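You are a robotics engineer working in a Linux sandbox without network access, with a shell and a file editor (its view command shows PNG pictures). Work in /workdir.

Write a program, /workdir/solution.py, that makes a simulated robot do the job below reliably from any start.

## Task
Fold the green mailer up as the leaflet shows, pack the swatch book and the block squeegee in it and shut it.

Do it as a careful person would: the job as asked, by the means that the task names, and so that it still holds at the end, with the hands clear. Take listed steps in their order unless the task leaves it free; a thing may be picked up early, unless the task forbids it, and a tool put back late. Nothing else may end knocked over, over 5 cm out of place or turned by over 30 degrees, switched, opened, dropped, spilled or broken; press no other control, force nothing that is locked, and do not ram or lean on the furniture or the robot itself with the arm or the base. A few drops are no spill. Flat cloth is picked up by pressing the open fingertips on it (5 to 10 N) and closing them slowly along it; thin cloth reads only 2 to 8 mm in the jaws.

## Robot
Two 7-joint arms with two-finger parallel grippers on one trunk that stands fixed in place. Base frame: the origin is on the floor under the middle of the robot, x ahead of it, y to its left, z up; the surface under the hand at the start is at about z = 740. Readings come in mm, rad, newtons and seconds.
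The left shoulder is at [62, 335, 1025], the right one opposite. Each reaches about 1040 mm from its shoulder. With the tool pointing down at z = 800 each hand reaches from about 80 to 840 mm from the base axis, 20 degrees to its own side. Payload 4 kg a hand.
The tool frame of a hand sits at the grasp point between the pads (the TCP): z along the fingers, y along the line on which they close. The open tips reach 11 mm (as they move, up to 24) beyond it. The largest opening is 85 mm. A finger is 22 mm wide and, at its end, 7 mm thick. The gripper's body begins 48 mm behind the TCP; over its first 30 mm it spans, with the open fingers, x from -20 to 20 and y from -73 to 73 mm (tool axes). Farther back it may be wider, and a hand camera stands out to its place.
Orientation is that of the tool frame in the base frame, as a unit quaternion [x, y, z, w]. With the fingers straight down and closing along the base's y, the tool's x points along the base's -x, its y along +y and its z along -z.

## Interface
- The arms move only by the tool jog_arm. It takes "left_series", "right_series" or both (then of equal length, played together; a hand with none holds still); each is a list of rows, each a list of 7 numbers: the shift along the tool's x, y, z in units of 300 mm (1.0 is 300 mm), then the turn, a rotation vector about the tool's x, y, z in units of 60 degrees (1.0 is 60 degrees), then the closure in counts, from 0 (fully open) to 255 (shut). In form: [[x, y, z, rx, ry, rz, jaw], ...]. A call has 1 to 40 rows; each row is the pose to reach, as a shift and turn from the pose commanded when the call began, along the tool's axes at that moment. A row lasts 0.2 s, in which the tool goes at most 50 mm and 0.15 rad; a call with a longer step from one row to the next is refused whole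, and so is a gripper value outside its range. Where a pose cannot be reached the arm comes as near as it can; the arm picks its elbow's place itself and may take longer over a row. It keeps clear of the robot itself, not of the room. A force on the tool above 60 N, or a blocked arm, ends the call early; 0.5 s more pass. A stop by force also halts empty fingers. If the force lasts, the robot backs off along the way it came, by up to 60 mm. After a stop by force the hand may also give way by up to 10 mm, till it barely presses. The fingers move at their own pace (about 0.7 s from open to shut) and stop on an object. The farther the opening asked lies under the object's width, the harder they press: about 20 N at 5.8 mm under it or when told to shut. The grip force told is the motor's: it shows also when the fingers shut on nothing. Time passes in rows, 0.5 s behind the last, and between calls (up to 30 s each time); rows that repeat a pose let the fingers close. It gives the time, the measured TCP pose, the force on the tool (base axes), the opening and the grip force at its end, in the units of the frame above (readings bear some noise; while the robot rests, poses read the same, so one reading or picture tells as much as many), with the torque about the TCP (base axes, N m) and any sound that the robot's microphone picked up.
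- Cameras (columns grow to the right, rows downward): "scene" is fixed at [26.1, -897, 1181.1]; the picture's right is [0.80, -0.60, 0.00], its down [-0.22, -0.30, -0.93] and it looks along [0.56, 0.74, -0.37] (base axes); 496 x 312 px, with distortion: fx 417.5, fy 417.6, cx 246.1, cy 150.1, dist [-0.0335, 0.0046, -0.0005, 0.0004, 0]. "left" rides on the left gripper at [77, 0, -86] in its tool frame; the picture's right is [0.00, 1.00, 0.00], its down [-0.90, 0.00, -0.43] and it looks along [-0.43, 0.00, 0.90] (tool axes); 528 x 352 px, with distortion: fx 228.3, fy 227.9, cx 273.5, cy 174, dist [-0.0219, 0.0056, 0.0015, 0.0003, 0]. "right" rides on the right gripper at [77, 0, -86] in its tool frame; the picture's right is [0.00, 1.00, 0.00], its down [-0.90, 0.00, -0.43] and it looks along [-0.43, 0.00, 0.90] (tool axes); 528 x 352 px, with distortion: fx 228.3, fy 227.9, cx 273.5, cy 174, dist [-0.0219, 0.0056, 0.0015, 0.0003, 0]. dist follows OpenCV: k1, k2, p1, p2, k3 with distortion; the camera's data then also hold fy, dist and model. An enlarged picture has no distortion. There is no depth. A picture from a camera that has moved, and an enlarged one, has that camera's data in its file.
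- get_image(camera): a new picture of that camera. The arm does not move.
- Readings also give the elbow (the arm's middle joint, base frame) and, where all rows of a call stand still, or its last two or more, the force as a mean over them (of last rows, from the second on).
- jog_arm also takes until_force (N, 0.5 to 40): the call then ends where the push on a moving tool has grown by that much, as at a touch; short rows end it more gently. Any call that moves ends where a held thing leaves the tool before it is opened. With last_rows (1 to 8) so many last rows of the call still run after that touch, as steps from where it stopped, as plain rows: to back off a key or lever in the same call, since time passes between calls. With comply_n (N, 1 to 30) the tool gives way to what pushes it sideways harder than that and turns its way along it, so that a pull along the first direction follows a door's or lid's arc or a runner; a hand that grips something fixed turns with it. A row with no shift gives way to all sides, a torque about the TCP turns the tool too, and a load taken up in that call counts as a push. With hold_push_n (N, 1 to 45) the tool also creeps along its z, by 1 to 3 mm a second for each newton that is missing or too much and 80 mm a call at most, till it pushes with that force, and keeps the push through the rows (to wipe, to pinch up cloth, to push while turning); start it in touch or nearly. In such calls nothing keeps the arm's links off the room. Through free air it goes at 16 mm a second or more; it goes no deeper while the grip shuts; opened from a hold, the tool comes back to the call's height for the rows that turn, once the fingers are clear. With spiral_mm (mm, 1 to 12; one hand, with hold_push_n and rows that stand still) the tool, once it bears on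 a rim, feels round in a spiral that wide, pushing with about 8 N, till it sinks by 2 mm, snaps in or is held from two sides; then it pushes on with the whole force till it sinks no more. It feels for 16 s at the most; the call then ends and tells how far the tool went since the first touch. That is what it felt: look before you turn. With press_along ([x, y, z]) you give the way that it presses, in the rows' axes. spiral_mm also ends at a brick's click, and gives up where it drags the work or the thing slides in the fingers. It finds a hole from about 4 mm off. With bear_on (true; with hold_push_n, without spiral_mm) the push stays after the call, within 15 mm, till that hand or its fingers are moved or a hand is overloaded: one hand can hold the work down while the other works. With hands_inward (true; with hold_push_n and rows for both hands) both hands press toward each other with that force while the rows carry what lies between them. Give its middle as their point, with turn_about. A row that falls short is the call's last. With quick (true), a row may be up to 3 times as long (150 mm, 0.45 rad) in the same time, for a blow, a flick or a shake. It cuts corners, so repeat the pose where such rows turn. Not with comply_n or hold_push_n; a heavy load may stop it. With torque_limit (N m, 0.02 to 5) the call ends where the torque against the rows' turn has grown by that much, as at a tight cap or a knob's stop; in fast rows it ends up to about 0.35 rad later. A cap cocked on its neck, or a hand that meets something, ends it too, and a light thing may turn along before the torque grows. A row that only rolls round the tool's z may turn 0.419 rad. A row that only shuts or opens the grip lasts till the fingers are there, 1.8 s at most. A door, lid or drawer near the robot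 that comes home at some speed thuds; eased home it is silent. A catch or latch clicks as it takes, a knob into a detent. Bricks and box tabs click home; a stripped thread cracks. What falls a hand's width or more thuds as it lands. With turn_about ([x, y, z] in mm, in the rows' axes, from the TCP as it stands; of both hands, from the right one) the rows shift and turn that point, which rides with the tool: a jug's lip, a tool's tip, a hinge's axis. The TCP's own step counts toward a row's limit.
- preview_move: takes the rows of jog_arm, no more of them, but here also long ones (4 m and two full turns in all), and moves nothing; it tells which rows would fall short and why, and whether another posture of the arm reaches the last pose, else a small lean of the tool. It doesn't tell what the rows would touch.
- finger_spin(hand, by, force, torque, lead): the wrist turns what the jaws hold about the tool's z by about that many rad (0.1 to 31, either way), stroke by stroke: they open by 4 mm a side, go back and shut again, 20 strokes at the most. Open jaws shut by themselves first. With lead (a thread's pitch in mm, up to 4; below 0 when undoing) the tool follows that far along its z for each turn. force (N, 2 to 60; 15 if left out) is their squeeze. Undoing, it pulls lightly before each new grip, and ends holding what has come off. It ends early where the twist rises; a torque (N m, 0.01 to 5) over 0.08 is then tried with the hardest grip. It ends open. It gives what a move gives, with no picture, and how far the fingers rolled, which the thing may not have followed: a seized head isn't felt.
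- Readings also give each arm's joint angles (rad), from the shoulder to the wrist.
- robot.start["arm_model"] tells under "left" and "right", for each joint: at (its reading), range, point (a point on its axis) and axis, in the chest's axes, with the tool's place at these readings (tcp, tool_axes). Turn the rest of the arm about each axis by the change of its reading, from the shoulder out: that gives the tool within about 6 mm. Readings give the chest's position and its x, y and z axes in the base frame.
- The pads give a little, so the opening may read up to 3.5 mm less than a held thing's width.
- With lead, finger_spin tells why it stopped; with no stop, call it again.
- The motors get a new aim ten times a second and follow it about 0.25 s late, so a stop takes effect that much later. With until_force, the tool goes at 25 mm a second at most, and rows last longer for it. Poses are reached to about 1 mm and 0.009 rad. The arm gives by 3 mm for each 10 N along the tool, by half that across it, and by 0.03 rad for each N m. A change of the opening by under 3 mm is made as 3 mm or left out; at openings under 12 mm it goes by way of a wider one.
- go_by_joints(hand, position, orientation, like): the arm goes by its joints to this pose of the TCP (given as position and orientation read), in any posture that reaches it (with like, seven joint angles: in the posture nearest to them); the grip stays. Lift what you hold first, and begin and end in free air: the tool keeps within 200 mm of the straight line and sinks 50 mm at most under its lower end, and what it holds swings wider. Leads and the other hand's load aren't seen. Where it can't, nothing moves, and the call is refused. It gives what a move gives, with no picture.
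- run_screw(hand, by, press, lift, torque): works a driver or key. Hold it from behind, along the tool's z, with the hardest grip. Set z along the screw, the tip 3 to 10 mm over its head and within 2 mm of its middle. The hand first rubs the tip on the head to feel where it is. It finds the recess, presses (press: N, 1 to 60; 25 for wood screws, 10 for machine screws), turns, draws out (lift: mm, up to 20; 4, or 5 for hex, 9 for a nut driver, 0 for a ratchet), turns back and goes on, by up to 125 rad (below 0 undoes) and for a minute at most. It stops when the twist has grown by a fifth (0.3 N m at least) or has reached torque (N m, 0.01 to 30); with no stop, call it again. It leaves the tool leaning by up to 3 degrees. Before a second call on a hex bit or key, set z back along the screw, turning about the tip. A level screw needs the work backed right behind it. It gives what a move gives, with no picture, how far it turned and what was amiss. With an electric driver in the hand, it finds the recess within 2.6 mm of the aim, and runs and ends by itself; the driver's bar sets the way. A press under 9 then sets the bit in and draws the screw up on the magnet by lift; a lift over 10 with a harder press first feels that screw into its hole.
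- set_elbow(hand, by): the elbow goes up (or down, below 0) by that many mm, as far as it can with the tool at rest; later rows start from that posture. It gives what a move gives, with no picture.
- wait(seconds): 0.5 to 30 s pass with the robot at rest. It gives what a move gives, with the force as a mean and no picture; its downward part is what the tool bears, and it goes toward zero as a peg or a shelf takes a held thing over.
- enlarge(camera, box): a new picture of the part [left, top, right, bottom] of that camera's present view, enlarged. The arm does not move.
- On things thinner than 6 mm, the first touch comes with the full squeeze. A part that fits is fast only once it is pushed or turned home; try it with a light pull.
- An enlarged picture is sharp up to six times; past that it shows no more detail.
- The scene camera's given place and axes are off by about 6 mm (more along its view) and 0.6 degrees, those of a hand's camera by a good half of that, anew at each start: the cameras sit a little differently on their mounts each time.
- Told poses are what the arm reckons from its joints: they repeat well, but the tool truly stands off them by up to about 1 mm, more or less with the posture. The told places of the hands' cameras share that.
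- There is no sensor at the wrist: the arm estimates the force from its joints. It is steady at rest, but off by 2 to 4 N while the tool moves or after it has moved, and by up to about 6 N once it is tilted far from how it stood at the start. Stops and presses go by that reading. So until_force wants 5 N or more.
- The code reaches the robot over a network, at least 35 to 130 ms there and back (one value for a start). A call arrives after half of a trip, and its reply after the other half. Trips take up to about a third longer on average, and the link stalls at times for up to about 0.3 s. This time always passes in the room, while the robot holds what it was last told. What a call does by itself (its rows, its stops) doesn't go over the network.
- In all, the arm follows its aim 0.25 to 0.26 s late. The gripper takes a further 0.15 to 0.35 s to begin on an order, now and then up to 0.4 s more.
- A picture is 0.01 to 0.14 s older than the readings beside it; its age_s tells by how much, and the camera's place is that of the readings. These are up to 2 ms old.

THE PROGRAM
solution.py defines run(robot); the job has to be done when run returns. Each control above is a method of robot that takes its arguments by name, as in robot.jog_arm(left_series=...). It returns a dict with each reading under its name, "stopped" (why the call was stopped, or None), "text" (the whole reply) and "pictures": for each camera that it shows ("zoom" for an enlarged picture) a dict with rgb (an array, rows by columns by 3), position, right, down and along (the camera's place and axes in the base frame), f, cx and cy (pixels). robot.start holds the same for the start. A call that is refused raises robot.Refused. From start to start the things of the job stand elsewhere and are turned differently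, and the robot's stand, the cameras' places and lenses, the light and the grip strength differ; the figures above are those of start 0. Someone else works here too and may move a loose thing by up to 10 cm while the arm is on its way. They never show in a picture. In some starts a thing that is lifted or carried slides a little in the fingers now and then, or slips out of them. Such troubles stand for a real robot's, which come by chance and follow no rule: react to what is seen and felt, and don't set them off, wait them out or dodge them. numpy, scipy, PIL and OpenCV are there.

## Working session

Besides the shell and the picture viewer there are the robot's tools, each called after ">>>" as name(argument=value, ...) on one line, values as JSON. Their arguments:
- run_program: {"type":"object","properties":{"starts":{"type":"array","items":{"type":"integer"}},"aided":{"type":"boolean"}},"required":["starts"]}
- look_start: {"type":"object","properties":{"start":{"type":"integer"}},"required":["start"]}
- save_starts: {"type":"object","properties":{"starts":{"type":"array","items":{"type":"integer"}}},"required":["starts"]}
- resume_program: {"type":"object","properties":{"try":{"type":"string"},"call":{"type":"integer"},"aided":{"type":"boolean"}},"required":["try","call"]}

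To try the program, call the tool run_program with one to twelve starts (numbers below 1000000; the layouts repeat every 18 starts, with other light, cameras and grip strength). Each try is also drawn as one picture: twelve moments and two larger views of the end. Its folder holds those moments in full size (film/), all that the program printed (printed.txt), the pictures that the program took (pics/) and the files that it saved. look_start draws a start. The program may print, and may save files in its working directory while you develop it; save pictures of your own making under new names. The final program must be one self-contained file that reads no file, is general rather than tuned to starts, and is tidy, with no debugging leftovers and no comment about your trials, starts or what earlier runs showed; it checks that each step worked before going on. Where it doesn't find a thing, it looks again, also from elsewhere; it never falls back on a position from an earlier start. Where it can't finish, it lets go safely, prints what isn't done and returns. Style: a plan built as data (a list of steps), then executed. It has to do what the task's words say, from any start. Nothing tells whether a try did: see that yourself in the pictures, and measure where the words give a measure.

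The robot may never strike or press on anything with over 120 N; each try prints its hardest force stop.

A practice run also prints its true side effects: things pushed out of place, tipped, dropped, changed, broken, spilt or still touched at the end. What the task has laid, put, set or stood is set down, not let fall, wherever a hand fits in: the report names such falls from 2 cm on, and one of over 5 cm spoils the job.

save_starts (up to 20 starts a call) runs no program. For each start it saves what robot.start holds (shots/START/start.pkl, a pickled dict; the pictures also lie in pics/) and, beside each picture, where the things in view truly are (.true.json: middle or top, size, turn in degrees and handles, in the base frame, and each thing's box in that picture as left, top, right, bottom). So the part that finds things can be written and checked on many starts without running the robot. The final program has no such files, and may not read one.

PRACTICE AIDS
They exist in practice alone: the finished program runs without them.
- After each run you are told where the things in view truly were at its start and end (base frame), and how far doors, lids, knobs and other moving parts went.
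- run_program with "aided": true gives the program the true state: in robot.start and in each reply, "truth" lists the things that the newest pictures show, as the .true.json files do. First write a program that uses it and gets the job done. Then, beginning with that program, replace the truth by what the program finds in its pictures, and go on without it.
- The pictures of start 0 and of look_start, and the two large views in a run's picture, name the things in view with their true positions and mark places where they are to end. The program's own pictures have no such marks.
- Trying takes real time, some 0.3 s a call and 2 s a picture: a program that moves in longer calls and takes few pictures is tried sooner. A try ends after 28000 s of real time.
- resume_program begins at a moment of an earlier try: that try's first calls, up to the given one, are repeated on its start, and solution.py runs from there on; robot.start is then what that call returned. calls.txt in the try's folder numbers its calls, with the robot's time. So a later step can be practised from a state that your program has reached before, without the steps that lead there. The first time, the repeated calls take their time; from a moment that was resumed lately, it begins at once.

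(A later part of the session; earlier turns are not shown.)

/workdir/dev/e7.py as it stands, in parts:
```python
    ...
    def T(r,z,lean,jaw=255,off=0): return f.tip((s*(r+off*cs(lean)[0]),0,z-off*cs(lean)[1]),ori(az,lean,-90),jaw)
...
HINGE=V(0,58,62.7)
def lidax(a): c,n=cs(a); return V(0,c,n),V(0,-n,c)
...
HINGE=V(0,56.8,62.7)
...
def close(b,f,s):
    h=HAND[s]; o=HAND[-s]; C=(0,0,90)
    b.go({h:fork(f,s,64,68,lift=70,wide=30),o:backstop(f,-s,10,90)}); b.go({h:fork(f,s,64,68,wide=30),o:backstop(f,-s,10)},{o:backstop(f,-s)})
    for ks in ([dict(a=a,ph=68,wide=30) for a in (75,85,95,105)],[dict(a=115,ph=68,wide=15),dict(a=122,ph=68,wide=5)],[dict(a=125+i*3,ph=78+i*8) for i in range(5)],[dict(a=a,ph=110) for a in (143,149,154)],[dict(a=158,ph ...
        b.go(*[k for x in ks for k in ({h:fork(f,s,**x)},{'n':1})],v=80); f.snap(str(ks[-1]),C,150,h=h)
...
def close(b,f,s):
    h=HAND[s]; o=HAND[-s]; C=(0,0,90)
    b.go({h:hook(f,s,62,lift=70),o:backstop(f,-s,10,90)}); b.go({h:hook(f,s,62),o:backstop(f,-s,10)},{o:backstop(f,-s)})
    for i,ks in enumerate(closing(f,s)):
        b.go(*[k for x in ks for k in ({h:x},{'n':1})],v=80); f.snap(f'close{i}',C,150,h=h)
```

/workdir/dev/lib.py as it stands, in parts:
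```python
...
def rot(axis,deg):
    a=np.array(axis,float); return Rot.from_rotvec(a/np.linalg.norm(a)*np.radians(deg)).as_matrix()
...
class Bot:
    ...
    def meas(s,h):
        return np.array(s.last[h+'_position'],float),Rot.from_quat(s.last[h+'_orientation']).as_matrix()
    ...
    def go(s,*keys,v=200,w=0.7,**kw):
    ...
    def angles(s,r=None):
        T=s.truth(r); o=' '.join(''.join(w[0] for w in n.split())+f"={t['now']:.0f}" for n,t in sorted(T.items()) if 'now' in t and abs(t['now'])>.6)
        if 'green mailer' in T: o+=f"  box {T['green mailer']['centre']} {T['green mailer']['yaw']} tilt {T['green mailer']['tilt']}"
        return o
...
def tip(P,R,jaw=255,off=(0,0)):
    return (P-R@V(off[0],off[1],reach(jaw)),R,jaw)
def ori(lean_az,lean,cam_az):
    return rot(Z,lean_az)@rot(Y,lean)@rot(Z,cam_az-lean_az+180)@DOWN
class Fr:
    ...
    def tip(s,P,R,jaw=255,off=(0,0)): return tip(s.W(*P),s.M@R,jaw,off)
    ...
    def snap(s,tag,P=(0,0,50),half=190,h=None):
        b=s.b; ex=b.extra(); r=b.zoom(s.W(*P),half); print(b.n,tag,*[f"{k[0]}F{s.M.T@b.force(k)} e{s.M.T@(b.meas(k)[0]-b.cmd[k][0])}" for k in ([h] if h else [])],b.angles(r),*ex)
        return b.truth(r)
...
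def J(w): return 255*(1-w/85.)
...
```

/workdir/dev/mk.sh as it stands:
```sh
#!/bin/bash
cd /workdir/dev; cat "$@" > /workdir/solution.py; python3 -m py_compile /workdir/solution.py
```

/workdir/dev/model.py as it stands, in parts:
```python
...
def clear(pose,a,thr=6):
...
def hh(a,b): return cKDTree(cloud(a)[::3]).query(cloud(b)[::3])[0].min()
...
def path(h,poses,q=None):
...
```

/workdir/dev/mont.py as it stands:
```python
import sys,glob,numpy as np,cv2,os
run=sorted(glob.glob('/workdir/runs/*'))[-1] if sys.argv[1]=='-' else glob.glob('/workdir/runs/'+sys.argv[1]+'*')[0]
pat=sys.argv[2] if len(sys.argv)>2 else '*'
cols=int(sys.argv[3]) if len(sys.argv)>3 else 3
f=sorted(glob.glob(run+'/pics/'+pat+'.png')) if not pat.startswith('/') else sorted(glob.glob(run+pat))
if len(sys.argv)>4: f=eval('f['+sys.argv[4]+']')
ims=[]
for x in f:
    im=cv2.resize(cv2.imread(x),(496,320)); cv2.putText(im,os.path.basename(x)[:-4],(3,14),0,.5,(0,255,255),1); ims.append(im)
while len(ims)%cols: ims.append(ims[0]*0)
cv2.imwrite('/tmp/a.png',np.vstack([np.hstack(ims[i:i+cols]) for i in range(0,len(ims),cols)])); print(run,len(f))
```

View /tmp/a.png

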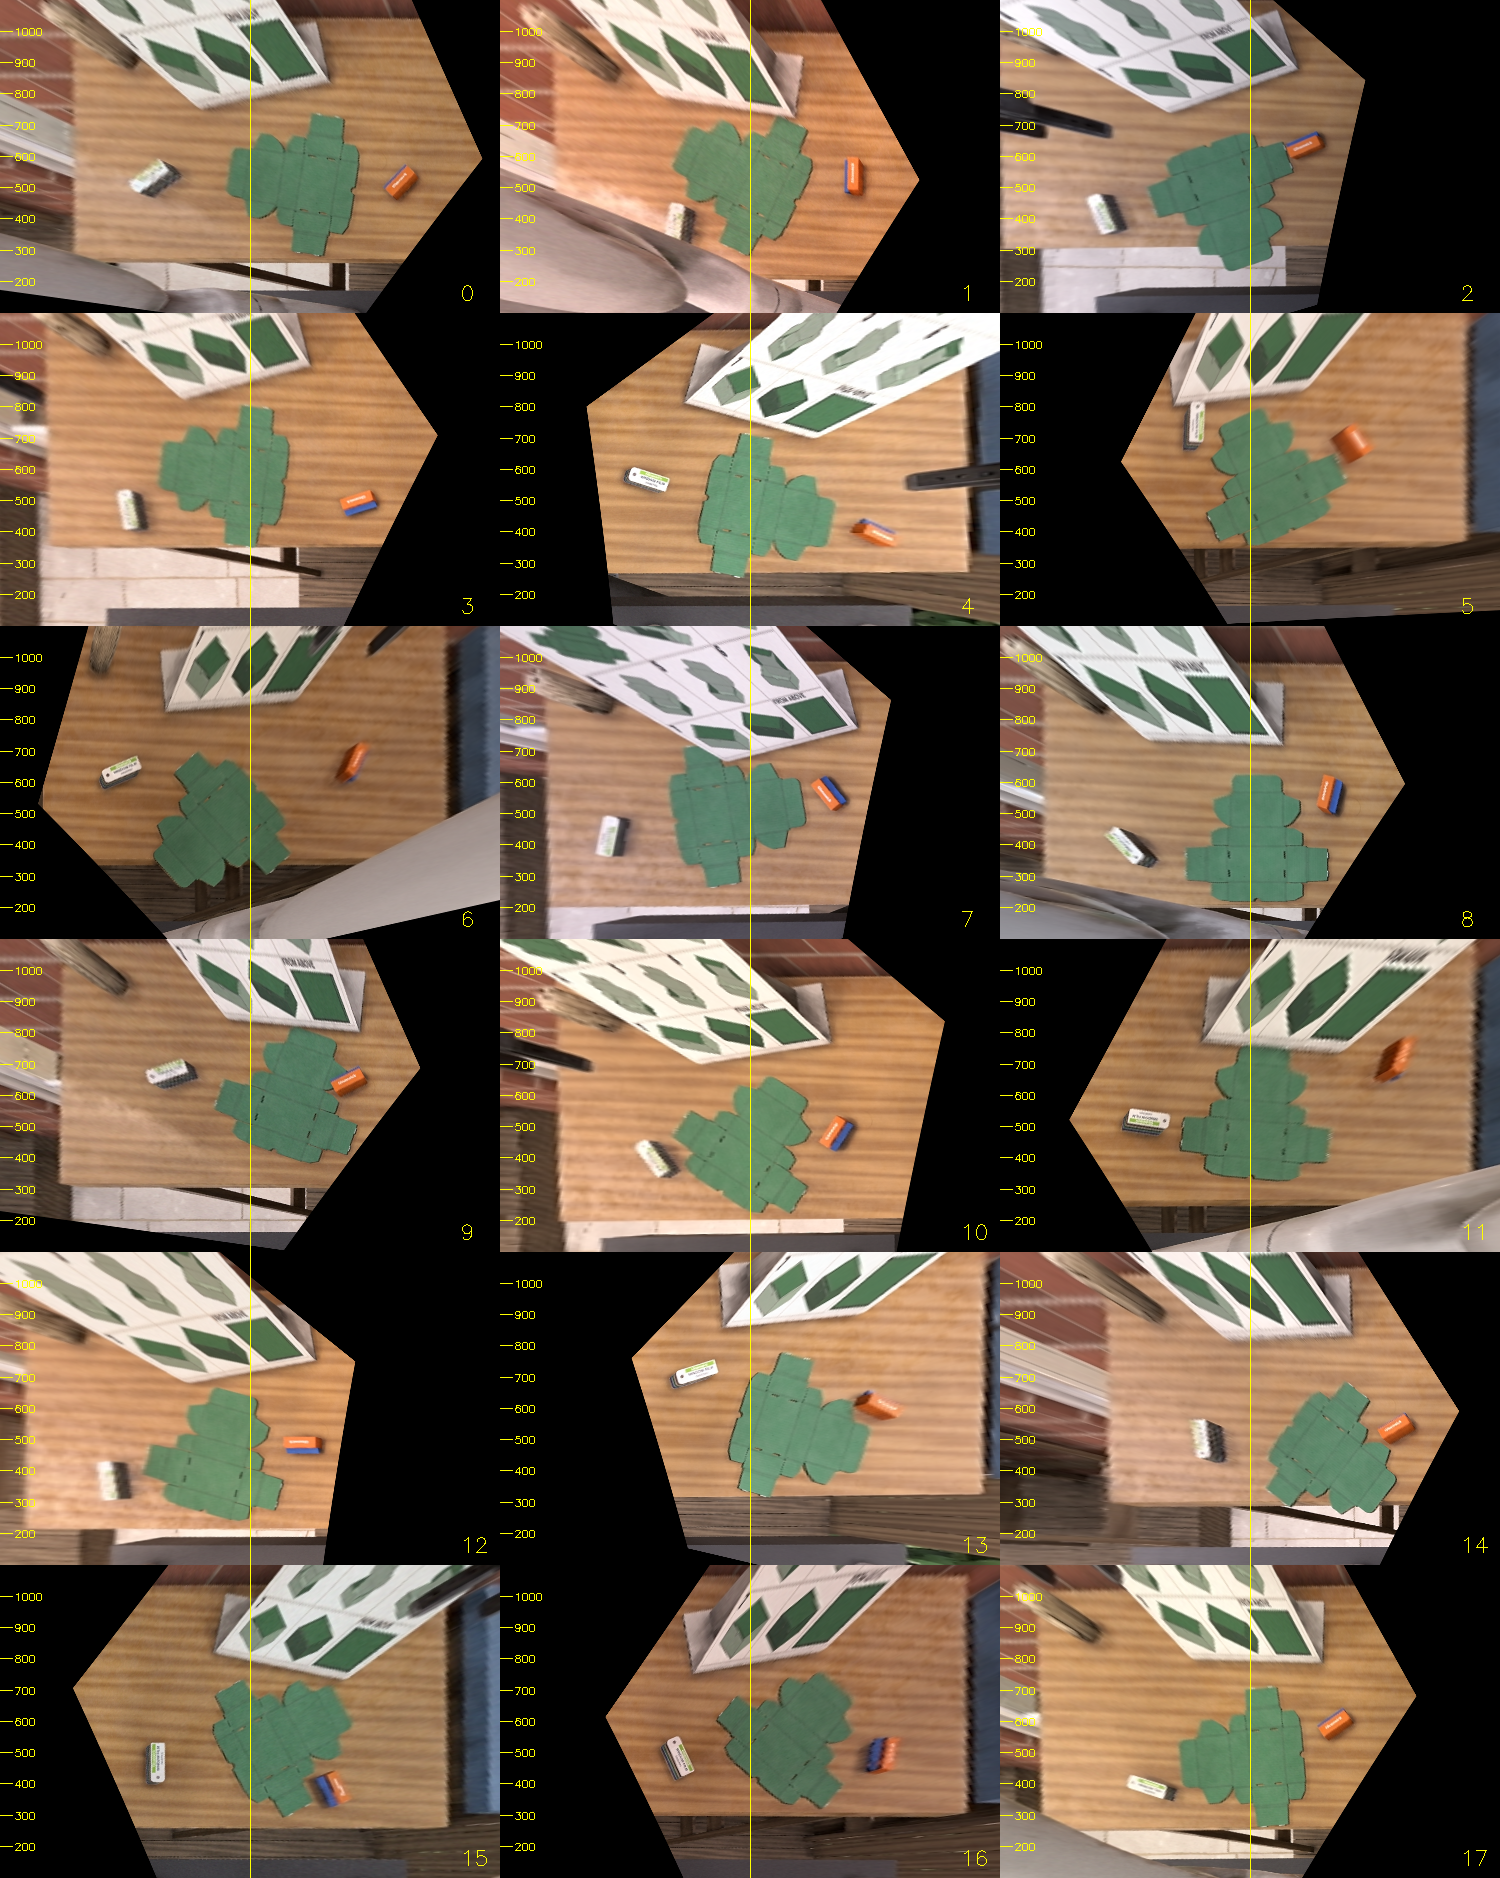

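```bash
cd /workdir/dev; cat >> e7.py <<'E'
def fork(f,s,a,ph,rA=30,rB=35,lift=0,lo=72,hi=112):
    eh,en=lidax(a); ef,nf=lidax(a+ph); K=HINGE+109.5*eh
    B=K+rB*ef-1.5*nf; A=K-rA*eh-1.5*en; g=np.degrees(np.arctan2(*(B-A)[:0:-1]))%360-90
    g2=np.clip(g,lo,hi); up,fw=lidax(g2)
    A=A-eh*((A-B)@up)/(eh@up); W=(B-A)@fw
    return f.tip(A+fw*W/2+up*lift+X*s*10,rot(X,g2-90)@ori(0,0,90+90*s),J(W))
def hook(f,s,a,lift=0):
    eh,en=lidax(a); K=HINGE+109.5*eh; z=min(152,K[2]-17) if a>90 else 152
    return f.tip((s*10,K[1]+max(0,-(K[2]-z)*eh[1]/eh[2])+1.5-42.5,z+lift),ori(0,0,90+90*s),0)
def backstop(f,s,back=0,up=0,az=15,lean=55,cam=-115,u=12,z=36): return f.tip((s*u,-69.5-back,z+up),ori(90-(90+az)*s,lean,-90+(cam+90)*s))
CL=[(124,68),(125,78),(127,88),(130,98),(135,106),(142,112),(149,112),(154,112),(158,110,30,33),(162,106,30,28)]
def closing(f,s): return [[hook(f,s,a) for a in (75,85,95,105,115,124)],[fork(f,s,*x) for x in CL[:4]],[fork(f,s,*x) for x in CL[4:7]],[fork(f,s,*x) for x in CL[7:9]],[fork(f,s,*CL[9])]]
E
cat > t2.py <<'E'
from model import *
for n in ('lib','e4','e6','e7'): exec(open(n+'.py').read())
class B: pass
g=Fr(B(),(475,0),-90)
print(path('left',[hook(g,-1,62,lift=70),hook(g,-1,62)]+[k for ks in closing(g,-1) for k in ks][5:]))
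f=Fr(B(),(0,0),0); f.c[2]=0
a=dict(fw=89,bw=90,lfe=90,lbe=90,rfe=90,rbe=90,row=90,rwt=82,riw=98,low=90,lwt=82,liw=98,llw=89,rlw=89)
for kw in (dict(),dict(cam=-105),dict(cam=-105,lean=50),dict(cam=-105,lean=62),dict(az=10,cam=-100),dict(az=20,cam=-110,lean=45),dict(az=5,cam=-95,lean=50,u=25),dict(az=12,cam=-130,u=0)):
    P=backstop(f,1,**kw); o={}
    for x in CL:
        for k,v in clear(P,{**a,'l':x[0]-90,'tf':x[1]-8},15).items(): o[k]=min(v,o.get(k,99))
    print(kw,o,round(min(hh(P,fork(f,-1,*x)) for x in CL)),path('right',[g.tip((230,-50,130),ori(0,45,180)),backstop(g,1,10,90,**kw),backstop(g,1,**kw)]))
E
python3 t2.py
```

```text
0/j6:0.68 0/j6:0.86 0/j4:0.96 0/j6:0.59 0/j6:0.73 0/j6:0.92 0/j4:0.95 0/j4:0.77 0/j4:0.63 0/j4:0.61 0/j4:0.60 0/j4:0.60 0/j4:0.59
{} {'f+:fw': -1.2, 'f-:fw': 0.7, 'link:fw': -0.5, 'link:tf': -1.4, 'link:rfe': 13.7, 'link:rwt': 13.8, 'body:tf': 8.4, 'f+:tf': 0.7, 'body:l': 13.1, 'f-:tf': 4.1, 'link:l': 9.1} 22 0/j7:0.48 0/j4:0.12 0/j4:0.15
{'cam': -105} {'f+:fw': -0.7, 'f-:fw': 0.3, 'link:fw': 0.5, 'link:tf': 3.2, 'link:rfe': 12.2, 'link:row': 13.7, 'link:rwt': 12.7, 'body:fw': 13.9, 'body:tf': 5.8, 'f+:tf': 0.7, 'f-:tf': 3.1, 'link:l': 14.4} 21 0/j7:0.48 0/j4:0.12 0/j4:0.14
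{'cam': -105, 'lean': 50} {'f+:fw': -0.8, 'f-:fw': 0.3, 'link:fw': 0.3, 'link:tf': 3.0, 'link:rfe': 12.8, 'link:row': 13.7, 'link:rwt': 12.6, 'body:fw': 14.7, 'body:tf': 1.8, 'f+:tf': 0.5, 'f-:tf': 2.7, 'body:l': 13.1, 'link:l': 13.0} 20 0/j7:0.48 0/j4:0.15 0/j4:0.16
{'cam': -105, 'lean': 62} {'f+:fw': -0.5, 'f-:fw': 0.3, 'link:fw': 0.5, 'link:rfe': 12.2, 'link:row': 13.7, 'link:rwt': 12.7, 'body:fw': 13.6, 'link:tf': 3.2, 'f+:tf': 0.9, 'f-:tf': 3.8} 22 0/j7:0.48 0/j4:0.08 0/j4:0.14
{'az': 10, 'cam': -100} {'f+:fw': -0.6, 'f-:fw': 0.1, 'link:fw': -1.4, 'link:tf': -0.1, 'link:rfe': 6.8, 'link:row': 7.2, 'link:rwt': 8.1, 'link:riw': 9.4, 'body:fw': 8.0, 'body:rfe': 10.0, 'body:row': 11.2, 'body:rwt': 12.3, 'body:riw': 13.4, 'body:tf': 1.7, 'f+:tf': 0.4, 'f-:tf': 2.1, 'body:l': 10.4, 'link:l': 12.0} 20 0/j7:0.48 0/j4:0.19 0/j4:0.22
{'az': 20, 'cam': -110, 'lean': 45} {'f+:fw': -1.0, 'f-:fw': 0.6, 'link:fw': 3.2, 'link:tf': 4.1, 'body:tf': -0.5, 'f+:tf': 0.6, 'f-:tf': 3.2, 'body:l': 11.2, 'link:l': 12.9} 13 0/j7:0.48 0/j4:0.15 0/j4:0.14
{'az': 5, 'cam': -95, 'lean': 50, 'u': 25} {'f+:fw': -0.5, 'f-:fw': -0.1, 'link:fw': -1.5, 'link:tf': -1.5, 'link:rfe': 4.1, 'link:row': 4.8, 'link:rwt': 2.0, 'link:riw': 2.7, 'body:fw': 5.8, 'body:tf': 1.8, 'body:rfe': 7.8, 'body:row': 4.6, 'body:rwt': 7.2, 'body:riw': 8.0, 'link:rlw': 13.4, 'body:l': 9.1, 'f+:tf': 0.1, 'f-:tf': 0.9, 'link:l': 6.4, 'body:rlw': 14.1} 28 0/j7:0.48 0/j7:0.24 0/j4:0.30
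{'az': 12, 'cam': -130, 'u': 0} {'f+:fw': -1.4, 'f-:fw': 2.1, 'link:fw': -1.3, 'link:tf': -1.5, 'body:fw': 14.7, 'body:rlw': 6.1, 'body:row': 14.9, 'body:tf': -0.3, 'link:l': -0.9, 'body:l': 0.6, 'f+:tf': -0.5, 'f-:tf': 5.5} 16 0/j7:0.48 0/j4:0.17 0/j4:0.20
```

```bash
cd /workdir/dev; sed -i 's/az=15,lean=55,cam=-115,u=12,z=36/az=15,lean=58,cam=-105,u=10,z=36/; s/backstop(f,-s,10,90)/backstop(f,-s,8,70)/; s/o:backstop(f,-s,10)}/o:backstop(f,-s,8)}/' e7.py
cat > r.py <<'E'
def run(robot):
    b=Bot(robot); f=Fr(b,(481,-16),-90); b.cmd['left'][2]=J(50); b.cmd['right'][2]=J(48)
    close(b,f,-1); h='left'; C=(0,0,90); R=ori(0,0,0); print('in',b.n)
    b.go({h:f.tip((-10,-28,78),R,J(66))},{h:f.tip((-10,-30,58),R,J(66))},{'n':2},v=40); f.snap('down',C,150,h=h)
    b.go({h:f.tip((0,-30,110),R,J(66))},{'n':4},v=40); T=f.snap('free',C,150,h=h)
    if T['lid']['now']>65:
        b.go({h:f.tip((0,-40,110),R)},{'n':2},{h:f.tip((0,-40,56),R)},{'n':3},v=40); f.snap('press',C,150,h=h)
        b.go({h:f.tip((0,-40,150),R),'right':backstop(f,1,8,70)},{'n':30},v=60); f.snap('free',C,150,h=h)
E
./mk.sh lib.py e4.py e6.py e7.py r.py
```

```text
(no output)
```

>>> resume_program(try="031_start17", call=184, aided=true)

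```text
start 17: the program ran to its end; ended at 348 s after 22 calls; force stops 0; side effects: none; picture: runs/032_start17/film.png
truly, at the start (base frame, mm): green mailer middle [489.0, -51.0, 741.0], turned 4.0 degrees; swatch book middle [388.0, 311.0, 749.0], turned -108.0 degrees; green mailer inside top [488.0, -47.0, 743.0], turned 4.0 degrees; block squeegee middle [587.0, -277.0, 748.0], turned -56.0 degrees; green mailer front wall middle [495.0, -137.0, 741.0], turned to 0.0 degrees (shut 90.0, open 0.0); green mailer right front ear middle [609.0, -128.0, 741.0], turned to -0.0 degrees (shut 90.0, open 0.0); green mailer left front ear middle [380.0, -144.0, 741.0], turned to -0.0 degrees (shut 90.0, open 0.0); green mailer tuck flap middle [470.0, 203.0, 741.0], turned to -0.0 degrees (shut 90.0, open 0.0); green mailer lid middle [476.0, 121.0, 741.0], turned to -0.0 degrees (shut 90.0, open 0.0); green mailer left lid wing middle [372.0, 115.0, 741.0], turned to 0.0 degrees (shut 90.0, open 0.0); green mailer right outer wall middle [612.0, -42.0, 741.0], turned to -0.0 degrees (shut 90.0, open 0.0); green mailer left outer wall middle [365.0, -60.0, 741.0], turned to -0.0 degrees (shut 90.0, open 0.0); green mailer back wall middle [482.0, 36.0, 741.0], turned to -0.0 degrees (shut 90.0, open 0.0); green mailer left back ear middle [368.0, 27.0, 741.0], turned to 0.0 degrees (shut 90.0, open 0.0); green mailer right lid wing middle [580.0, 130.0, 741.0], turned to 0.0 degrees (shut 90.0, open 0.0); green mailer right wall top middle [646.0, -39.0, 741.0], turned to 0.0 degrees (shut 90.0, open 0.0)
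truly, at the end (base frame, mm): green mailer middle [484.0, -16.0, 741.0], turned -90.0 degrees; green mailer inside top [488.0, -16.0, 743.0], turned -90.0 degrees; block squeegee middle [483.0, -17.0, 769.0], turned 90.0 degrees; green mailer front wall middle [427.0, -16.0, 772.0], turned to 89.4 degrees (shut 90.0, open 0.0); green mailer tuck flap middle [430.0, -16.0, 771.0], turned to 88.1 degrees (shut 90.0, open 0.0); green mailer lid middle [484.0, -16.0, 800.0], turned to 91.4 degrees (shut 90.0, open 0.0); green mailer right wall top middle [483.0, -106.0, 803.0], turned to 80.0 degrees (shut 90.0, open 0.0); green mailer right front ear middle [452.0, -106.0, 771.0], turned to 89.5 degrees (shut 90.0, open 0.0); green mailer right lid wing middle [484.0, -98.0, 778.0], turned to 89.0 degrees (shut 90.0, open 0.0); green mailer right inner wall middle [483.0, -102.0, 774.0], turned to 99.2 degrees (shut 90.0, open 0.0); green mailer right outer wall middle [483.0, -109.0, 772.0], turned to 89.6 degrees (shut 90.0, open 0.0); green mailer left wall top middle [484.0, 74.0, 802.0], turned to 92.9 degrees (shut 90.0, open 0.0); green mailer left lid wing middle [484.0, 66.0, 778.0], turned to 89.0 degrees (shut 90.0, open 0.0); green mailer back wall middle [539.0, -16.0, 772.0], turned to 91.0 degrees (shut 90.0, open 0.0); green mailer left inner wall middle [484.0, 70.0, 772.0], turned to 86.4 degrees (shut 90.0, open 0.0); green mailer left outer wall middle [484.0, 78.0, 772.0], turned to 89.6 degrees (shut 90.0, open 0.0)
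truly, parts that move: green mailer front wall turns from 90 (shut) to 0 (open) degrees: 0 at the start, 0 to 91.3 on the way, 89.4 at the end; green mailer right front ear turns from 90 (shut) to 0 (open) degrees: -0 at the start, -0 to 89.5 on the way, 89.5 at the end; green mailer left front ear turns from 90 (shut) to 0 (open) degrees: -0 at the start, -0 to -0 on the way, -0 at the end; green mailer tuck flap turns from 90 (shut) to 0 (open) degrees: -0 at the start, -0 to 124.5 on the way, 88.1 at the end; green mailer lid turns from 90 (shut) to 0 (open) degrees: -0 at the start, -18.7 to 91.5 on the way, 91.4 at the end; green mailer left lid wing turns from 90 (shut) to 0 (open) degrees: 0 at the start, -0.6 to 164.2 on the way, 89 at the end; green mailer right outer wall turns from 90 (shut) to 0 (open) degrees: -0 at the start, -0 to 89.6 on the way, 89.6 at the end; green mailer left outer wall turns from 90 (shut) to 0 (open) degrees: -0 at the start, -0 to 89.6 on the way, 89.6 at the end
5 close0 lF[-0.2  1.3  1.5] e[-0.4 -0.4  0.6] bw=91 fw=90 liw=86 llw=87 lwt=93 l=31 rfe=90 riw=99 rlw=87 row=90 rwt=80 tf=67  box [480.0, -16.0, 741.0] -90.0 tilt 0
7 close1 lF[-1.2  4.5 14.7] e[-0.6  4.9 10.7] bw=91 fw=91 liw=86 llw=87 lwt=93 l=21 rfe=90 riw=99 rlw=87 row=90 rwt=80 tf=97  box [476.0, -16.0, 741.0] -89.0 tilt 0
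9 close2 lF[-3.4  0.2 19.9] e[ 0.3  2.9 14.4] bw=91 fw=91 liw=86 llw=87 lwt=93 l=37 rfe=90 riw=99 rlw=87 row=90 rwt=80 tf=110  box [476.0, -16.0, 742.0] -89.0 tilt 0
  stopped: stopped in row 3 (left hand): the held thing left the tool; the comman
12 close3 lF[ 0.8 -2.5  4.1] e[ 0.4 -0.5  1.1] bw=91 fw=91 llw=88 low=90 lwt=93 l=65 rfe=90 riw=99 rlw=88 row=90 rwt=80 tf=106  box [484.0, -16.0, 741.0] -90.0 tilt 0
14 close4 lF[0.8 1.2 2.7] e[-0.   0.8 -0.1] bw=91 fw=90 llw=88 low=90 lwt=93 l=69 rfe=90 riw=99 rlw=88 row=90 rwt=80 tf=105  box [483.0, -16.0, 741.0] -90.0 tilt 0
in 14
16 down lF[ 0.2 -0.2  5.6] e[0.2 0.1 2.7] bw=91 fw=89 llw=89 low=90 lwt=93 l=91 rfe=90 riw=99 rlw=89 row=90 rwt=80 tf=88  box [484.0, -16.0, 741.0] -90.0 tilt 0
18 free lF[ 0.9 -0.4 -0.9] e[-0.1  0.2 -0.4] bw=91 fw=89 llw=89 low=90 lwt=93 l=91 rfe=90 riw=99 rlw=89 row=90 rwt=80 tf=88  box [484.0, -16.0, 741.0] -90.0 tilt 0
20 press lF[-1.3 -1.2  7.5] e[-0.   0.2  3.4] bw=91 fw=89 llw=89 low=90 lwt=93 l=92 rfe=90 riw=99 rlw=89 row=90 rwt=80 tf=88  box [484.0, -16.0, 741.0] -90.0 tilt 0
22 free lF[ 0.5  0.2 -1.3] e[ 0.1 -0.3 -0.9] bw=91 fw=89 llw=89 low=90 lwt=93 l=91 rfe=90 riw=99 rlw=89 row=90 rwt=80 tf=88  box [484.0, -16.0, 741.0] -90.0 tilt 0
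```

```bash
cd /workdir/dev
python3 mont.py - '*zoom' 3 '0:6'
```

```text
/workdir/runs/032_start17 6
```

View /tmp/a.png

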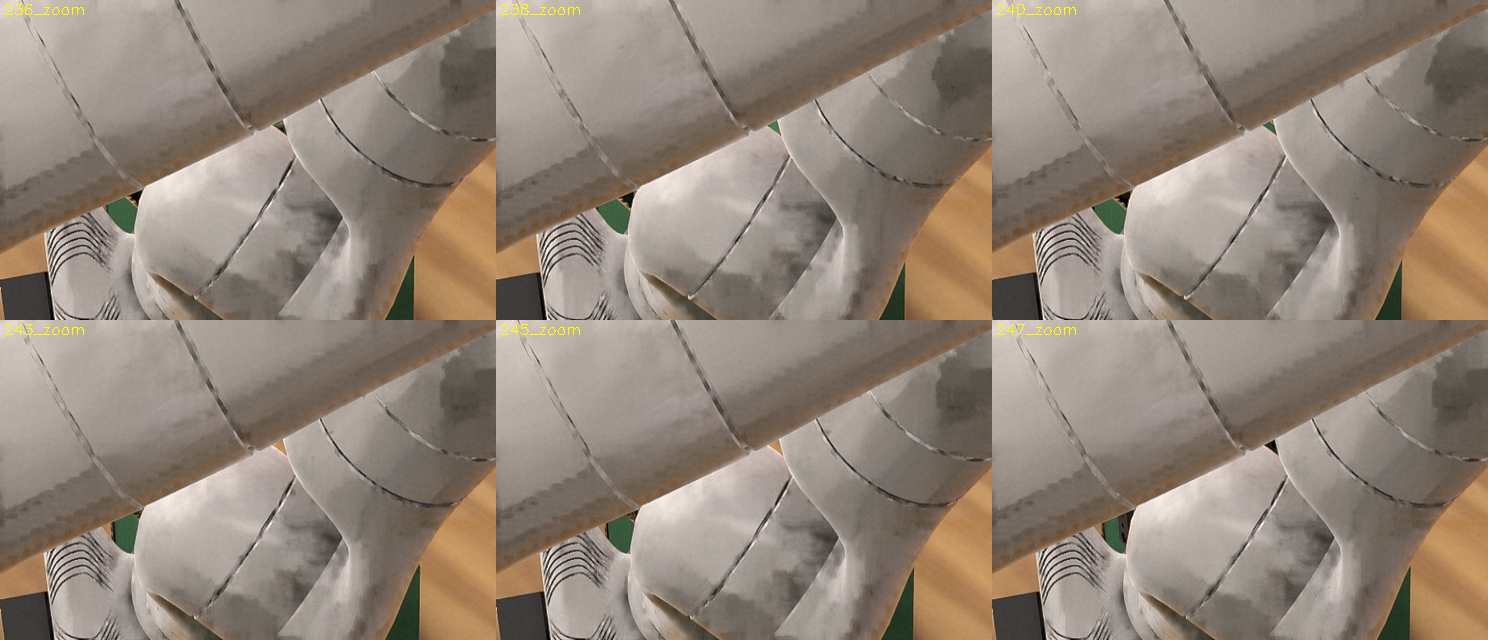

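```bash
cd /workdir/dev; cat > r.py <<'E'
def run(robot):
    b=Bot(robot); f=Fr(b,(481,-16),-90); b.cmd['left'][2]=J(50); b.cmd['right'][2]=J(48)
    s=-1; h='left'; o='right'
    b.go({h:hook(f,s,62,lift=70),o:backstop(f,-s,8,70)}); b.go({h:hook(f,s,62),o:backstop(f,-s,8)},{o:backstop(f,-s)})
    b.go(*[{h:x} for x in closing(f,s)[0]],v=80)
    for x in CL[:6]:
        b.go({h:fork(f,s,*x)},{'n':1},v=80); w=b.last['left_gripper_width']; e=f.M.T@(b.meas(h)[0]-b.cmd[h][0]); r=robot.get_image(camera='left'); print(x,w,round(85-b.cmd[h][2]/3),e,b.angles(r)[-90:])
E
./mk.sh lib.py e4.py e6.py e7.py r.py
```

```text
(no output)
```

>>> resume_program(try="031_start17", call=184, aided=true)

```text
start 17: the program ran to its end; ended at 330 s after 15 calls; force stops 0; side effects: mailer front is still touched; mailer lid is still touched; mailer flap is still touched; picture: runs/033_start17/film.png
truly, at the start (base frame, mm): green mailer middle [489.0, -51.0, 741.0], turned 4.0 degrees; swatch book middle [388.0, 311.0, 749.0], turned -108.0 degrees; green mailer inside top [488.0, -47.0, 743.0], turned 4.0 degrees; block squeegee middle [587.0, -277.0, 748.0], turned -56.0 degrees; green mailer front wall middle [495.0, -137.0, 741.0], turned to 0.0 degrees (shut 90.0, open 0.0); green mailer right front ear middle [609.0, -128.0, 741.0], turned to -0.0 degrees (shut 90.0, open 0.0); green mailer left front ear middle [380.0, -144.0, 741.0], turned to -0.0 degrees (shut 90.0, open 0.0); green mailer tuck flap middle [470.0, 203.0, 741.0], turned to -0.0 degrees (shut 90.0, open 0.0); green mailer lid middle [476.0, 121.0, 741.0], turned to -0.0 degrees (shut 90.0, open 0.0); green mailer left lid wing middle [372.0, 115.0, 741.0], turned to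 0.0 degrees (shut 90.0, open 0.0); green mailer right outer wall middle [612.0, -42.0, 741.0], turned to -0.0 degrees (shut 90.0, open 0.0); green mailer left outer wall middle [365.0, -60.0, 741.0], turned to -0.0 degrees (shut 90.0, open 0.0); green mailer back wall middle [482.0, 36.0, 741.0], turned to -0.0 degrees (shut 90.0, open 0.0); green mailer left back ear middle [368.0, 27.0, 741.0], turned to 0.0 degrees (shut 90.0, open 0.0); green mailer right lid wing middle [580.0, 130.0, 741.0], turned to 0.0 degrees (shut 90.0, open 0.0); green mailer right wall top middle [646.0, -39.0, 741.0], turned to 0.0 degrees (shut 90.0, open 0.0)
truly, at the end (base frame, mm): green mailer middle [475.0, -16.0, 741.0], turned -89.0 degrees; swatch book middle [475.0, -15.0, 752.0], turned -89.0 degrees; block squeegee middle [475.0, -17.0, 769.0], turned 90.0 degrees; green mailer tuck flap middle [455.0, -16.0, 873.0], turned to 109.9 degrees (shut 90.0, open 0.0); green mailer front wall middle [419.0, -17.0, 772.0], turned to 91.3 degrees (shut 90.0, open 0.0); green mailer lid middle [501.0, -16.0, 849.0], turned to 31.7 degrees (shut 90.0, open 0.0); green mailer left lid wing middle [480.0, 67.0, 837.0], turned to 87.1 degrees (shut 90.0, open 0.0); green mailer right inner wall middle [476.0, -102.0, 774.0], turned to 99.1 degrees (shut 90.0, open 0.0); green mailer right wall top middle [476.0, -106.0, 803.0], turned to 80.1 degrees (shut 90.0, open 0.0); green mailer right outer wall middle [476.0, -109.0, 772.0], turned to 89.6 degrees (shut 90.0, open 0.0); green mailer right lid wing middle [482.0, -99.0, 837.0], turned to 87.3 degrees (shut 90.0, open 0.0); green mailer left wall top middle [474.0, 74.0, 802.0], turned to 93.0 degrees (shut 90.0, open 0.0);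 green mailer back wall middle [531.0, -15.0, 772.0], turned to 91.3 degrees (shut 90.0, open 0.0); green mailer left inner wall middle [474.0, 70.0, 772.0], turned to 86.3 degrees (shut 90.0, open 0.0); green mailer left outer wall middle [474.0, 78.0, 772.0], turned to 89.6 degrees (shut 90.0, open 0.0); leaflet middle [892.0, -28.0, 873.0], turned -92.0 degrees
truly, parts that move: green mailer front wall turns from 90 (shut) to 0 (open) degrees: 0 at the start, 0 to 91.3 on the way, 91.3 at the end; green mailer right front ear turns from 90 (shut) to 0 (open) degrees: -0 at the start, -0 to 89.5 on the way, 89.5 at the end; green mailer left front ear turns from 90 (shut) to 0 (open) degrees: -0 at the start, -0 to 89.5 on the way, 89.5 at the end; green mailer tuck flap turns from 90 (shut) to 0 (open) degrees: -0 at the start, -0 to 109.9 on the way, 109.9 at the end; green mailer lid turns from 90 (shut) to 0 (open) degrees: -0 at the start, -17.1 to 31.7 on the way, 31.7 at the end; green mailer left lid wing turns from 90 (shut) to 0 (open) degrees: 0 at the start, 0 to 87.2 on the way, 87.1 at the end; green mailer right outer wall turns from 90 (shut) to 0 (open) degrees: -0 at the start, -0 to 89.6 on the way, 89.6 at the end; green mailer left outer wall turns from 90 (shut) to 0 (open) degrees: -0 at the start, -0 to 89.6 on the way, 89.6 at the end
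(124, 68) 65.9 54 [-0.8  6.1  9.2] t=93 l=15 rfe=90 riw=99 rlw=87 row=90 rwt=80 tf=80  box [475.0, -15.0, 741.0] -90.0 tilt 0
(125, 78) 64.5 52 [-0.9  5.4 10.7] t=93 l=16 rfe=90 riw=99 rlw=87 row=90 rwt=80 tf=84  box [475.0, -16.0, 741.0] -89.0 tilt 0
(127, 88) 62.1 49 [-0.7  4.3 10.3] t=93 l=18 rfe=90 riw=99 rlw=87 row=90 rwt=80 tf=91  box [475.0, -16.0, 741.0] -89.0 tilt 0
(130, 98) 58.3 45 [-0.7  5.3 10.3] t=93 l=20 rfe=90 riw=99 rlw=87 row=90 rwt=80 tf=99  box [475.0, -16.0, 741.0] -89.0 tilt 0
(135, 106) 56.4 42 [-0.6  4.3 10.8] =93 l=26 rfe=90 riw=99 rlw=87 row=90 rwt=80 tf=105  box [475.0, -16.0, 741.0] -89.0 tilt 0
(142, 112) 54.3 40 [-0.4  4.  11.8] =93 l=32 rfe=90 riw=99 rlw=87 row=90 rwt=80 tf=110  box [475.0, -16.0, 741.0] -89.0 tilt 0
```

```bash
cd /workdir/dev; python3 mont.py - '*left' 3 '-6:'
```

```text
/workdir/runs/033_start17 6
```

View /tmp/a.png

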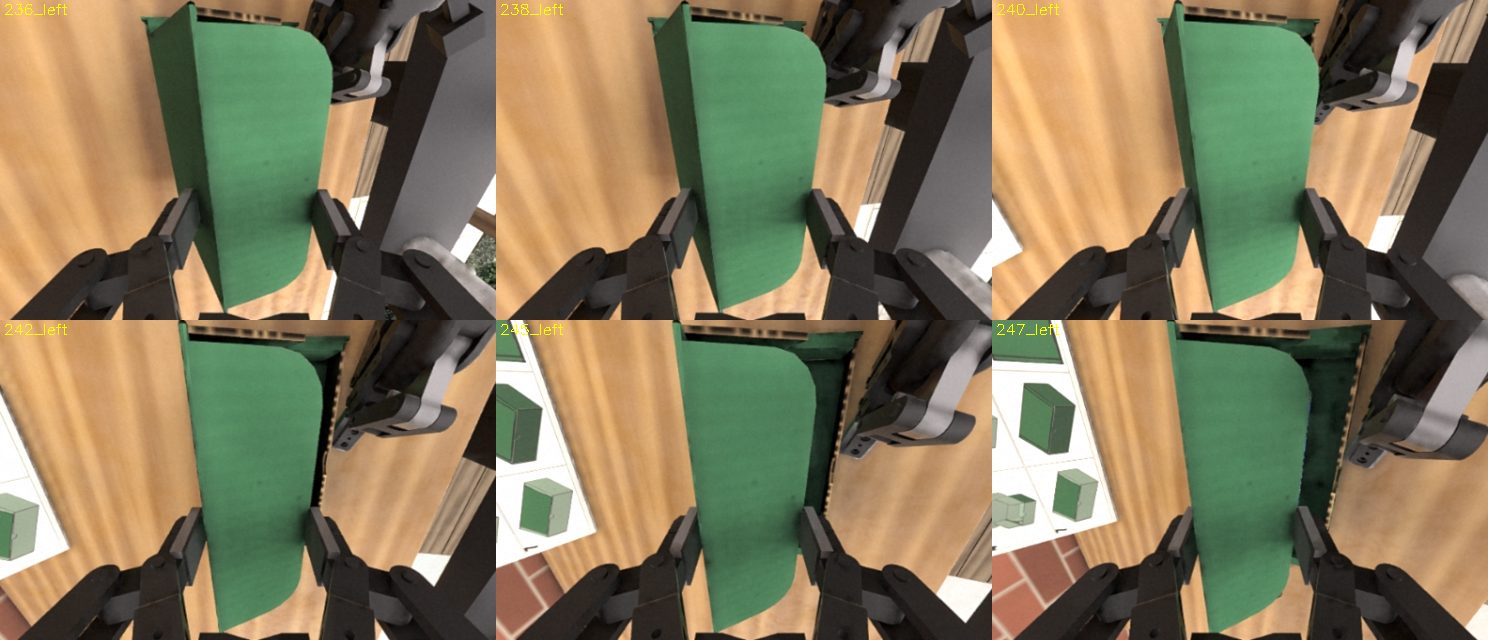

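```bash
cd /workdir/dev; cat >> e7.py <<'E'
def fork(f,s,a,ph,rA=20,rB=35,g=None,W=None,hi=115):
    eh,en=lidax(a); ef,nf=lidax(a+ph); K=HINGE+109.5*eh
    B=K+rB*ef-1.5*nf; A=K-rA*eh-1.5*en
    if g is None:
        g=min(hi,np.degrees(np.arctan2(*(B-A)[:0:-1]))%360-90); up,fw=lidax(g); A=A-eh*((A-B)@up)/(eh@up); W=(B-A)@fw
    up,fw=lidax(g)
    return f.tip(A+fw*W/2+X*s*10,rot(X,g-90)@ori(0,0,90+90*s),J(W))
CL=[(124,68),(125,78),(127,88),(130,98),(135,106),(142,112),(149,112),(154,112),(158,110,20,33),(162,106,20,28)]
def closing(f,s): return [[hook(f,s,a) for a in (75,85,95,105,112,118)],[fork(f,s,119,68,g=66,W=85),fork(f,s,120,68,g=66,W=50),fork(f,s,120,68,g=66,W=50),fork(f,s,121,68,g=66,W=50)],[fork(f,s,*x) for x in CL[:4]],[fork(f,s,*x) for x in CL[4:7]],[fork(f,s,*x) for x in CL[7:9]],[fork(f,s,*CL[9])]]
E
sed -i "s/f.snap(f'close{i}',C,150,h=h)/print(b.last[h+'_gripper_width'],85-b.cmd[h][2]\/3,end=' '); f.snap(f'close{i}',C,150,h=h)/" e7.py
cat > r.py <<'E'
def run(robot):
    b=Bot(robot); f=Fr(b,(481,-16),-90); b.cmd['left'][2]=J(50); b.cmd['right'][2]=J(48)
    close(b,f,-1); h='left'; C=(0,0,90); R=ori(0,0,0); print('in',b.n)
    b.go({h:f.tip((-10,-28,78),R,J(66))},{h:f.tip((-10,-30,58),R,J(66))},{'n':2},v=40); f.snap('down',C,150,h=h)
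    b.go({h:f.tip((0,-30,110),R,J(66))},{'n':4},v=40); T=f.snap('free',C,150,h=h)
E
./mk.sh lib.py e4.py e6.py e7.py r.py
```

```text
(no output)
```

>>> resume_program(try="031_start17", call=184, aided=true)

```text
start 17: the program ran to its end; ended at 341 s after 20 calls; force stops 0; side effects: mailer lid is still touched; picture: runs/034_start17/film.png
truly, at the start (base frame, mm): green mailer middle [489.0, -51.0, 741.0], turned 4.0 degrees; swatch book middle [388.0, 311.0, 749.0], turned -108.0 degrees; green mailer inside top [488.0, -47.0, 743.0], turned 4.0 degrees; block squeegee middle [587.0, -277.0, 748.0], turned -56.0 degrees; green mailer front wall middle [495.0, -137.0, 741.0], turned to 0.0 degrees (shut 90.0, open 0.0); green mailer right front ear middle [609.0, -128.0, 741.0], turned to -0.0 degrees (shut 90.0, open 0.0); green mailer left front ear middle [380.0, -144.0, 741.0], turned to -0.0 degrees (shut 90.0, open 0.0); green mailer tuck flap middle [470.0, 203.0, 741.0], turned to -0.0 degrees (shut 90.0, open 0.0); green mailer lid middle [476.0, 121.0, 741.0], turned to -0.0 degrees (shut 90.0, open 0.0); green mailer left lid wing middle [372.0, 115.0, 741.0], turned to 0.0 degrees (shut 90.0, open 0.0); green mailer right outer wall middle [612.0, -42.0, 741.0], turned to -0.0 degrees (shut 90.0, open 0.0); green mailer left outer wall middle [365.0, -60.0, 741.0], turned to -0.0 degrees (shut 90.0, open 0.0); green mailer back wall middle [482.0, 36.0, 741.0], turned to -0.0 degrees (shut 90.0, open 0.0); green mailer left back ear middle [368.0, 27.0, 741.0], turned to 0.0 degrees (shut 90.0, open 0.0); green mailer right lid wing middle [580.0, 130.0, 741.0], turned to 0.0 degrees (shut 90.0, open 0.0);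 green mailer right wall top middle [646.0, -39.0, 741.0], turned to 0.0 degrees (shut 90.0, open 0.0)
truly, at the end (base frame, mm): green mailer middle [496.0, -17.0, 741.0], turned -88.0 degrees; swatch book middle [494.0, -16.0, 752.0], turned -88.0 degrees; block squeegee middle [494.0, -17.0, 769.0], turned 92.0 degrees; green mailer tuck flap middle [438.0, -19.0, 850.0], turned to 67.4 degrees (shut 90.0, open 0.0); green mailer front wall middle [440.0, -19.0, 772.0], turned to 90.1 degrees (shut 90.0, open 0.0); green mailer lid middle [506.0, -16.0, 834.0], turned to 54.0 degrees (shut 90.0, open 0.0); green mailer left lid wing middle [490.0, 66.0, 816.0], turned to 88.1 degrees (shut 90.0, open 0.0); green mailer right wall top middle [499.0, -107.0, 803.0], turned to 80.1 degrees (shut 90.0, open 0.0); green mailer right outer wall middle [499.0, -110.0, 772.0], turned to 89.6 degrees (shut 90.0, open 0.0); green mailer left wall top middle [493.0, 73.0, 802.0], turned to 93.0 degrees (shut 90.0, open 0.0); green mailer left inner wall middle [493.0, 70.0, 772.0], turned to 86.3 degrees (shut 90.0, open 0.0); green mailer back wall middle [552.0, -15.0, 772.0], turned to 91.3 degrees (shut 90.0, open 0.0); green mailer left outer wall middle [492.0, 77.0, 772.0], turned to 89.6 degrees (shut 90.0, open 0.0); leaflet middle [892.0, -28.0, 873.0], turned -92.0 degrees
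truly, parts that move: green mailer front wall turns from 90 (shut) to 0 (open) degrees: 0 at the start, 0 to 90.1 on the way, 90.1 at the end; green mailer right front ear turns from 90 (shut) to 0 (open) degrees: -0 at the start, -0 to 89.5 on the way, 89.5 at the end; green mailer left front ear turns from 90 (shut) to 0 (open) degrees: -0 at the start, -0 to 89.5 on the way, 89.5 at the end; green mailer tuck flap turns from 90 (shut) to 0 (open) degrees: -0 at the start, -0 to 99 on the way, 67.4 at the end; green mailer lid turns from 90 (shut) to 0 (open) degrees: -0 at the start, -17.1 to 74.6 on the way, 54 at the end; green mailer left lid wing turns from 90 (shut) to 0 (open) degrees: 0 at the start, 0 to 88.6 on the way, 88.1 at the end; green mailer right outer wall turns from 90 (shut) to 0 (open) degrees: -0 at the start, -0 to 89.6 on the way, 89.6 at the end; green mailer left outer wall turns from 90 (shut) to 0 (open) degrees: -0 at the start, -0 to 89.6 on the way, 89.6 at the end
85.3 85.0 5 close0 lF[0.6 1.8 0.3] e[-0.6 -1.5 -0.5] bw=91 fw=90 lfe=90 llw=87 lwt=93 l=26 rfe=90 riw=99 rlw=87 row=90 rwt=80 tf=67  box [480.0, -16.0, 741.0] -90.0 tilt 0
50.5 50.0 7 close1 lF[ 0.3  2.4 -0.9] e[-1.  -0.3 -0.3] bw=91 fw=90 lfe=90 llw=87 lwt=93 l=27 rfe=90 riw=99 rlw=87 row=90 rwt=80 tf=67  box [480.0, -15.0, 742.0] -90.0 tilt 0
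39.2 39.9834736979241 9 close2 lF[ 1.1 -0.9  1.4] e[-0.6 -0.9  0.4] bw=91 fw=90 lfe=90 llw=87 lwt=93 l=38 rfe=90 riw=99 rlw=87 row=90 rwt=80 tf=98  box [481.0, -15.0, 741.0] -90.0 tilt 0
42.9 41.63061596061741 11 close3 lF[ 1.3 -2.3  2.2] e[-0.9 -2.1 -0. ] fw=90 lfe=90 liw=86 llw=88 lwt=93 l=59 rfe=90 riw=99 rlw=88 row=90 rwt=80 tf=99  box [487.0, -15.0, 741.0] -90.0 tilt 0
46.4 45.153099830920276 13 close4 lF[ 1.6 -1.6  2.8] e[-0.2 -1.7  0.5] fw=90 lfe=90 liw=86 llw=88 lwt=93 l=68 rfe=90 riw=99 rlw=88 row=90 rwt=80 tf=90  box [491.0, -15.0, 741.0] -90.0 tilt 0
43.5 42.27104522268436 15 close5 lF[-0.4  0.   2.8] e[-1.2 -1.5 -0.4] fw=90 lfe=90 liw=86 llw=89 lwt=93 l=72 rfe=90 riw=99 rlw=89 row=90 rwt=80 tf=87  box [491.0, -15.0, 741.0] -90.0 tilt 0
in 15
17 down lF[ 0.6 11.8 19.7] e[ 0.4  9.8 14.8] bw=91 fw=90 lfe=90 liw=86 llw=89 low=90 lwt=93 l=75 rfe=90 rlw=89 rwt=80 tf=63  box [497.0, -15.0, 741.0] -88.0 tilt 0
  stopped: stopped in row 3 (left hand): the held thing left the tool; the comman
20 free lF[0.7 0.5 0. ] e[-0.  -0.1 -0.8] fw=90 lfe=90 liw=86 llw=88 lwt=93 l=54 rfe=90 riw=99 rlw=88 row=90 rwt=80 tf=67  box [496.0, -17.0, 741.0] -88.0 tilt 0
```

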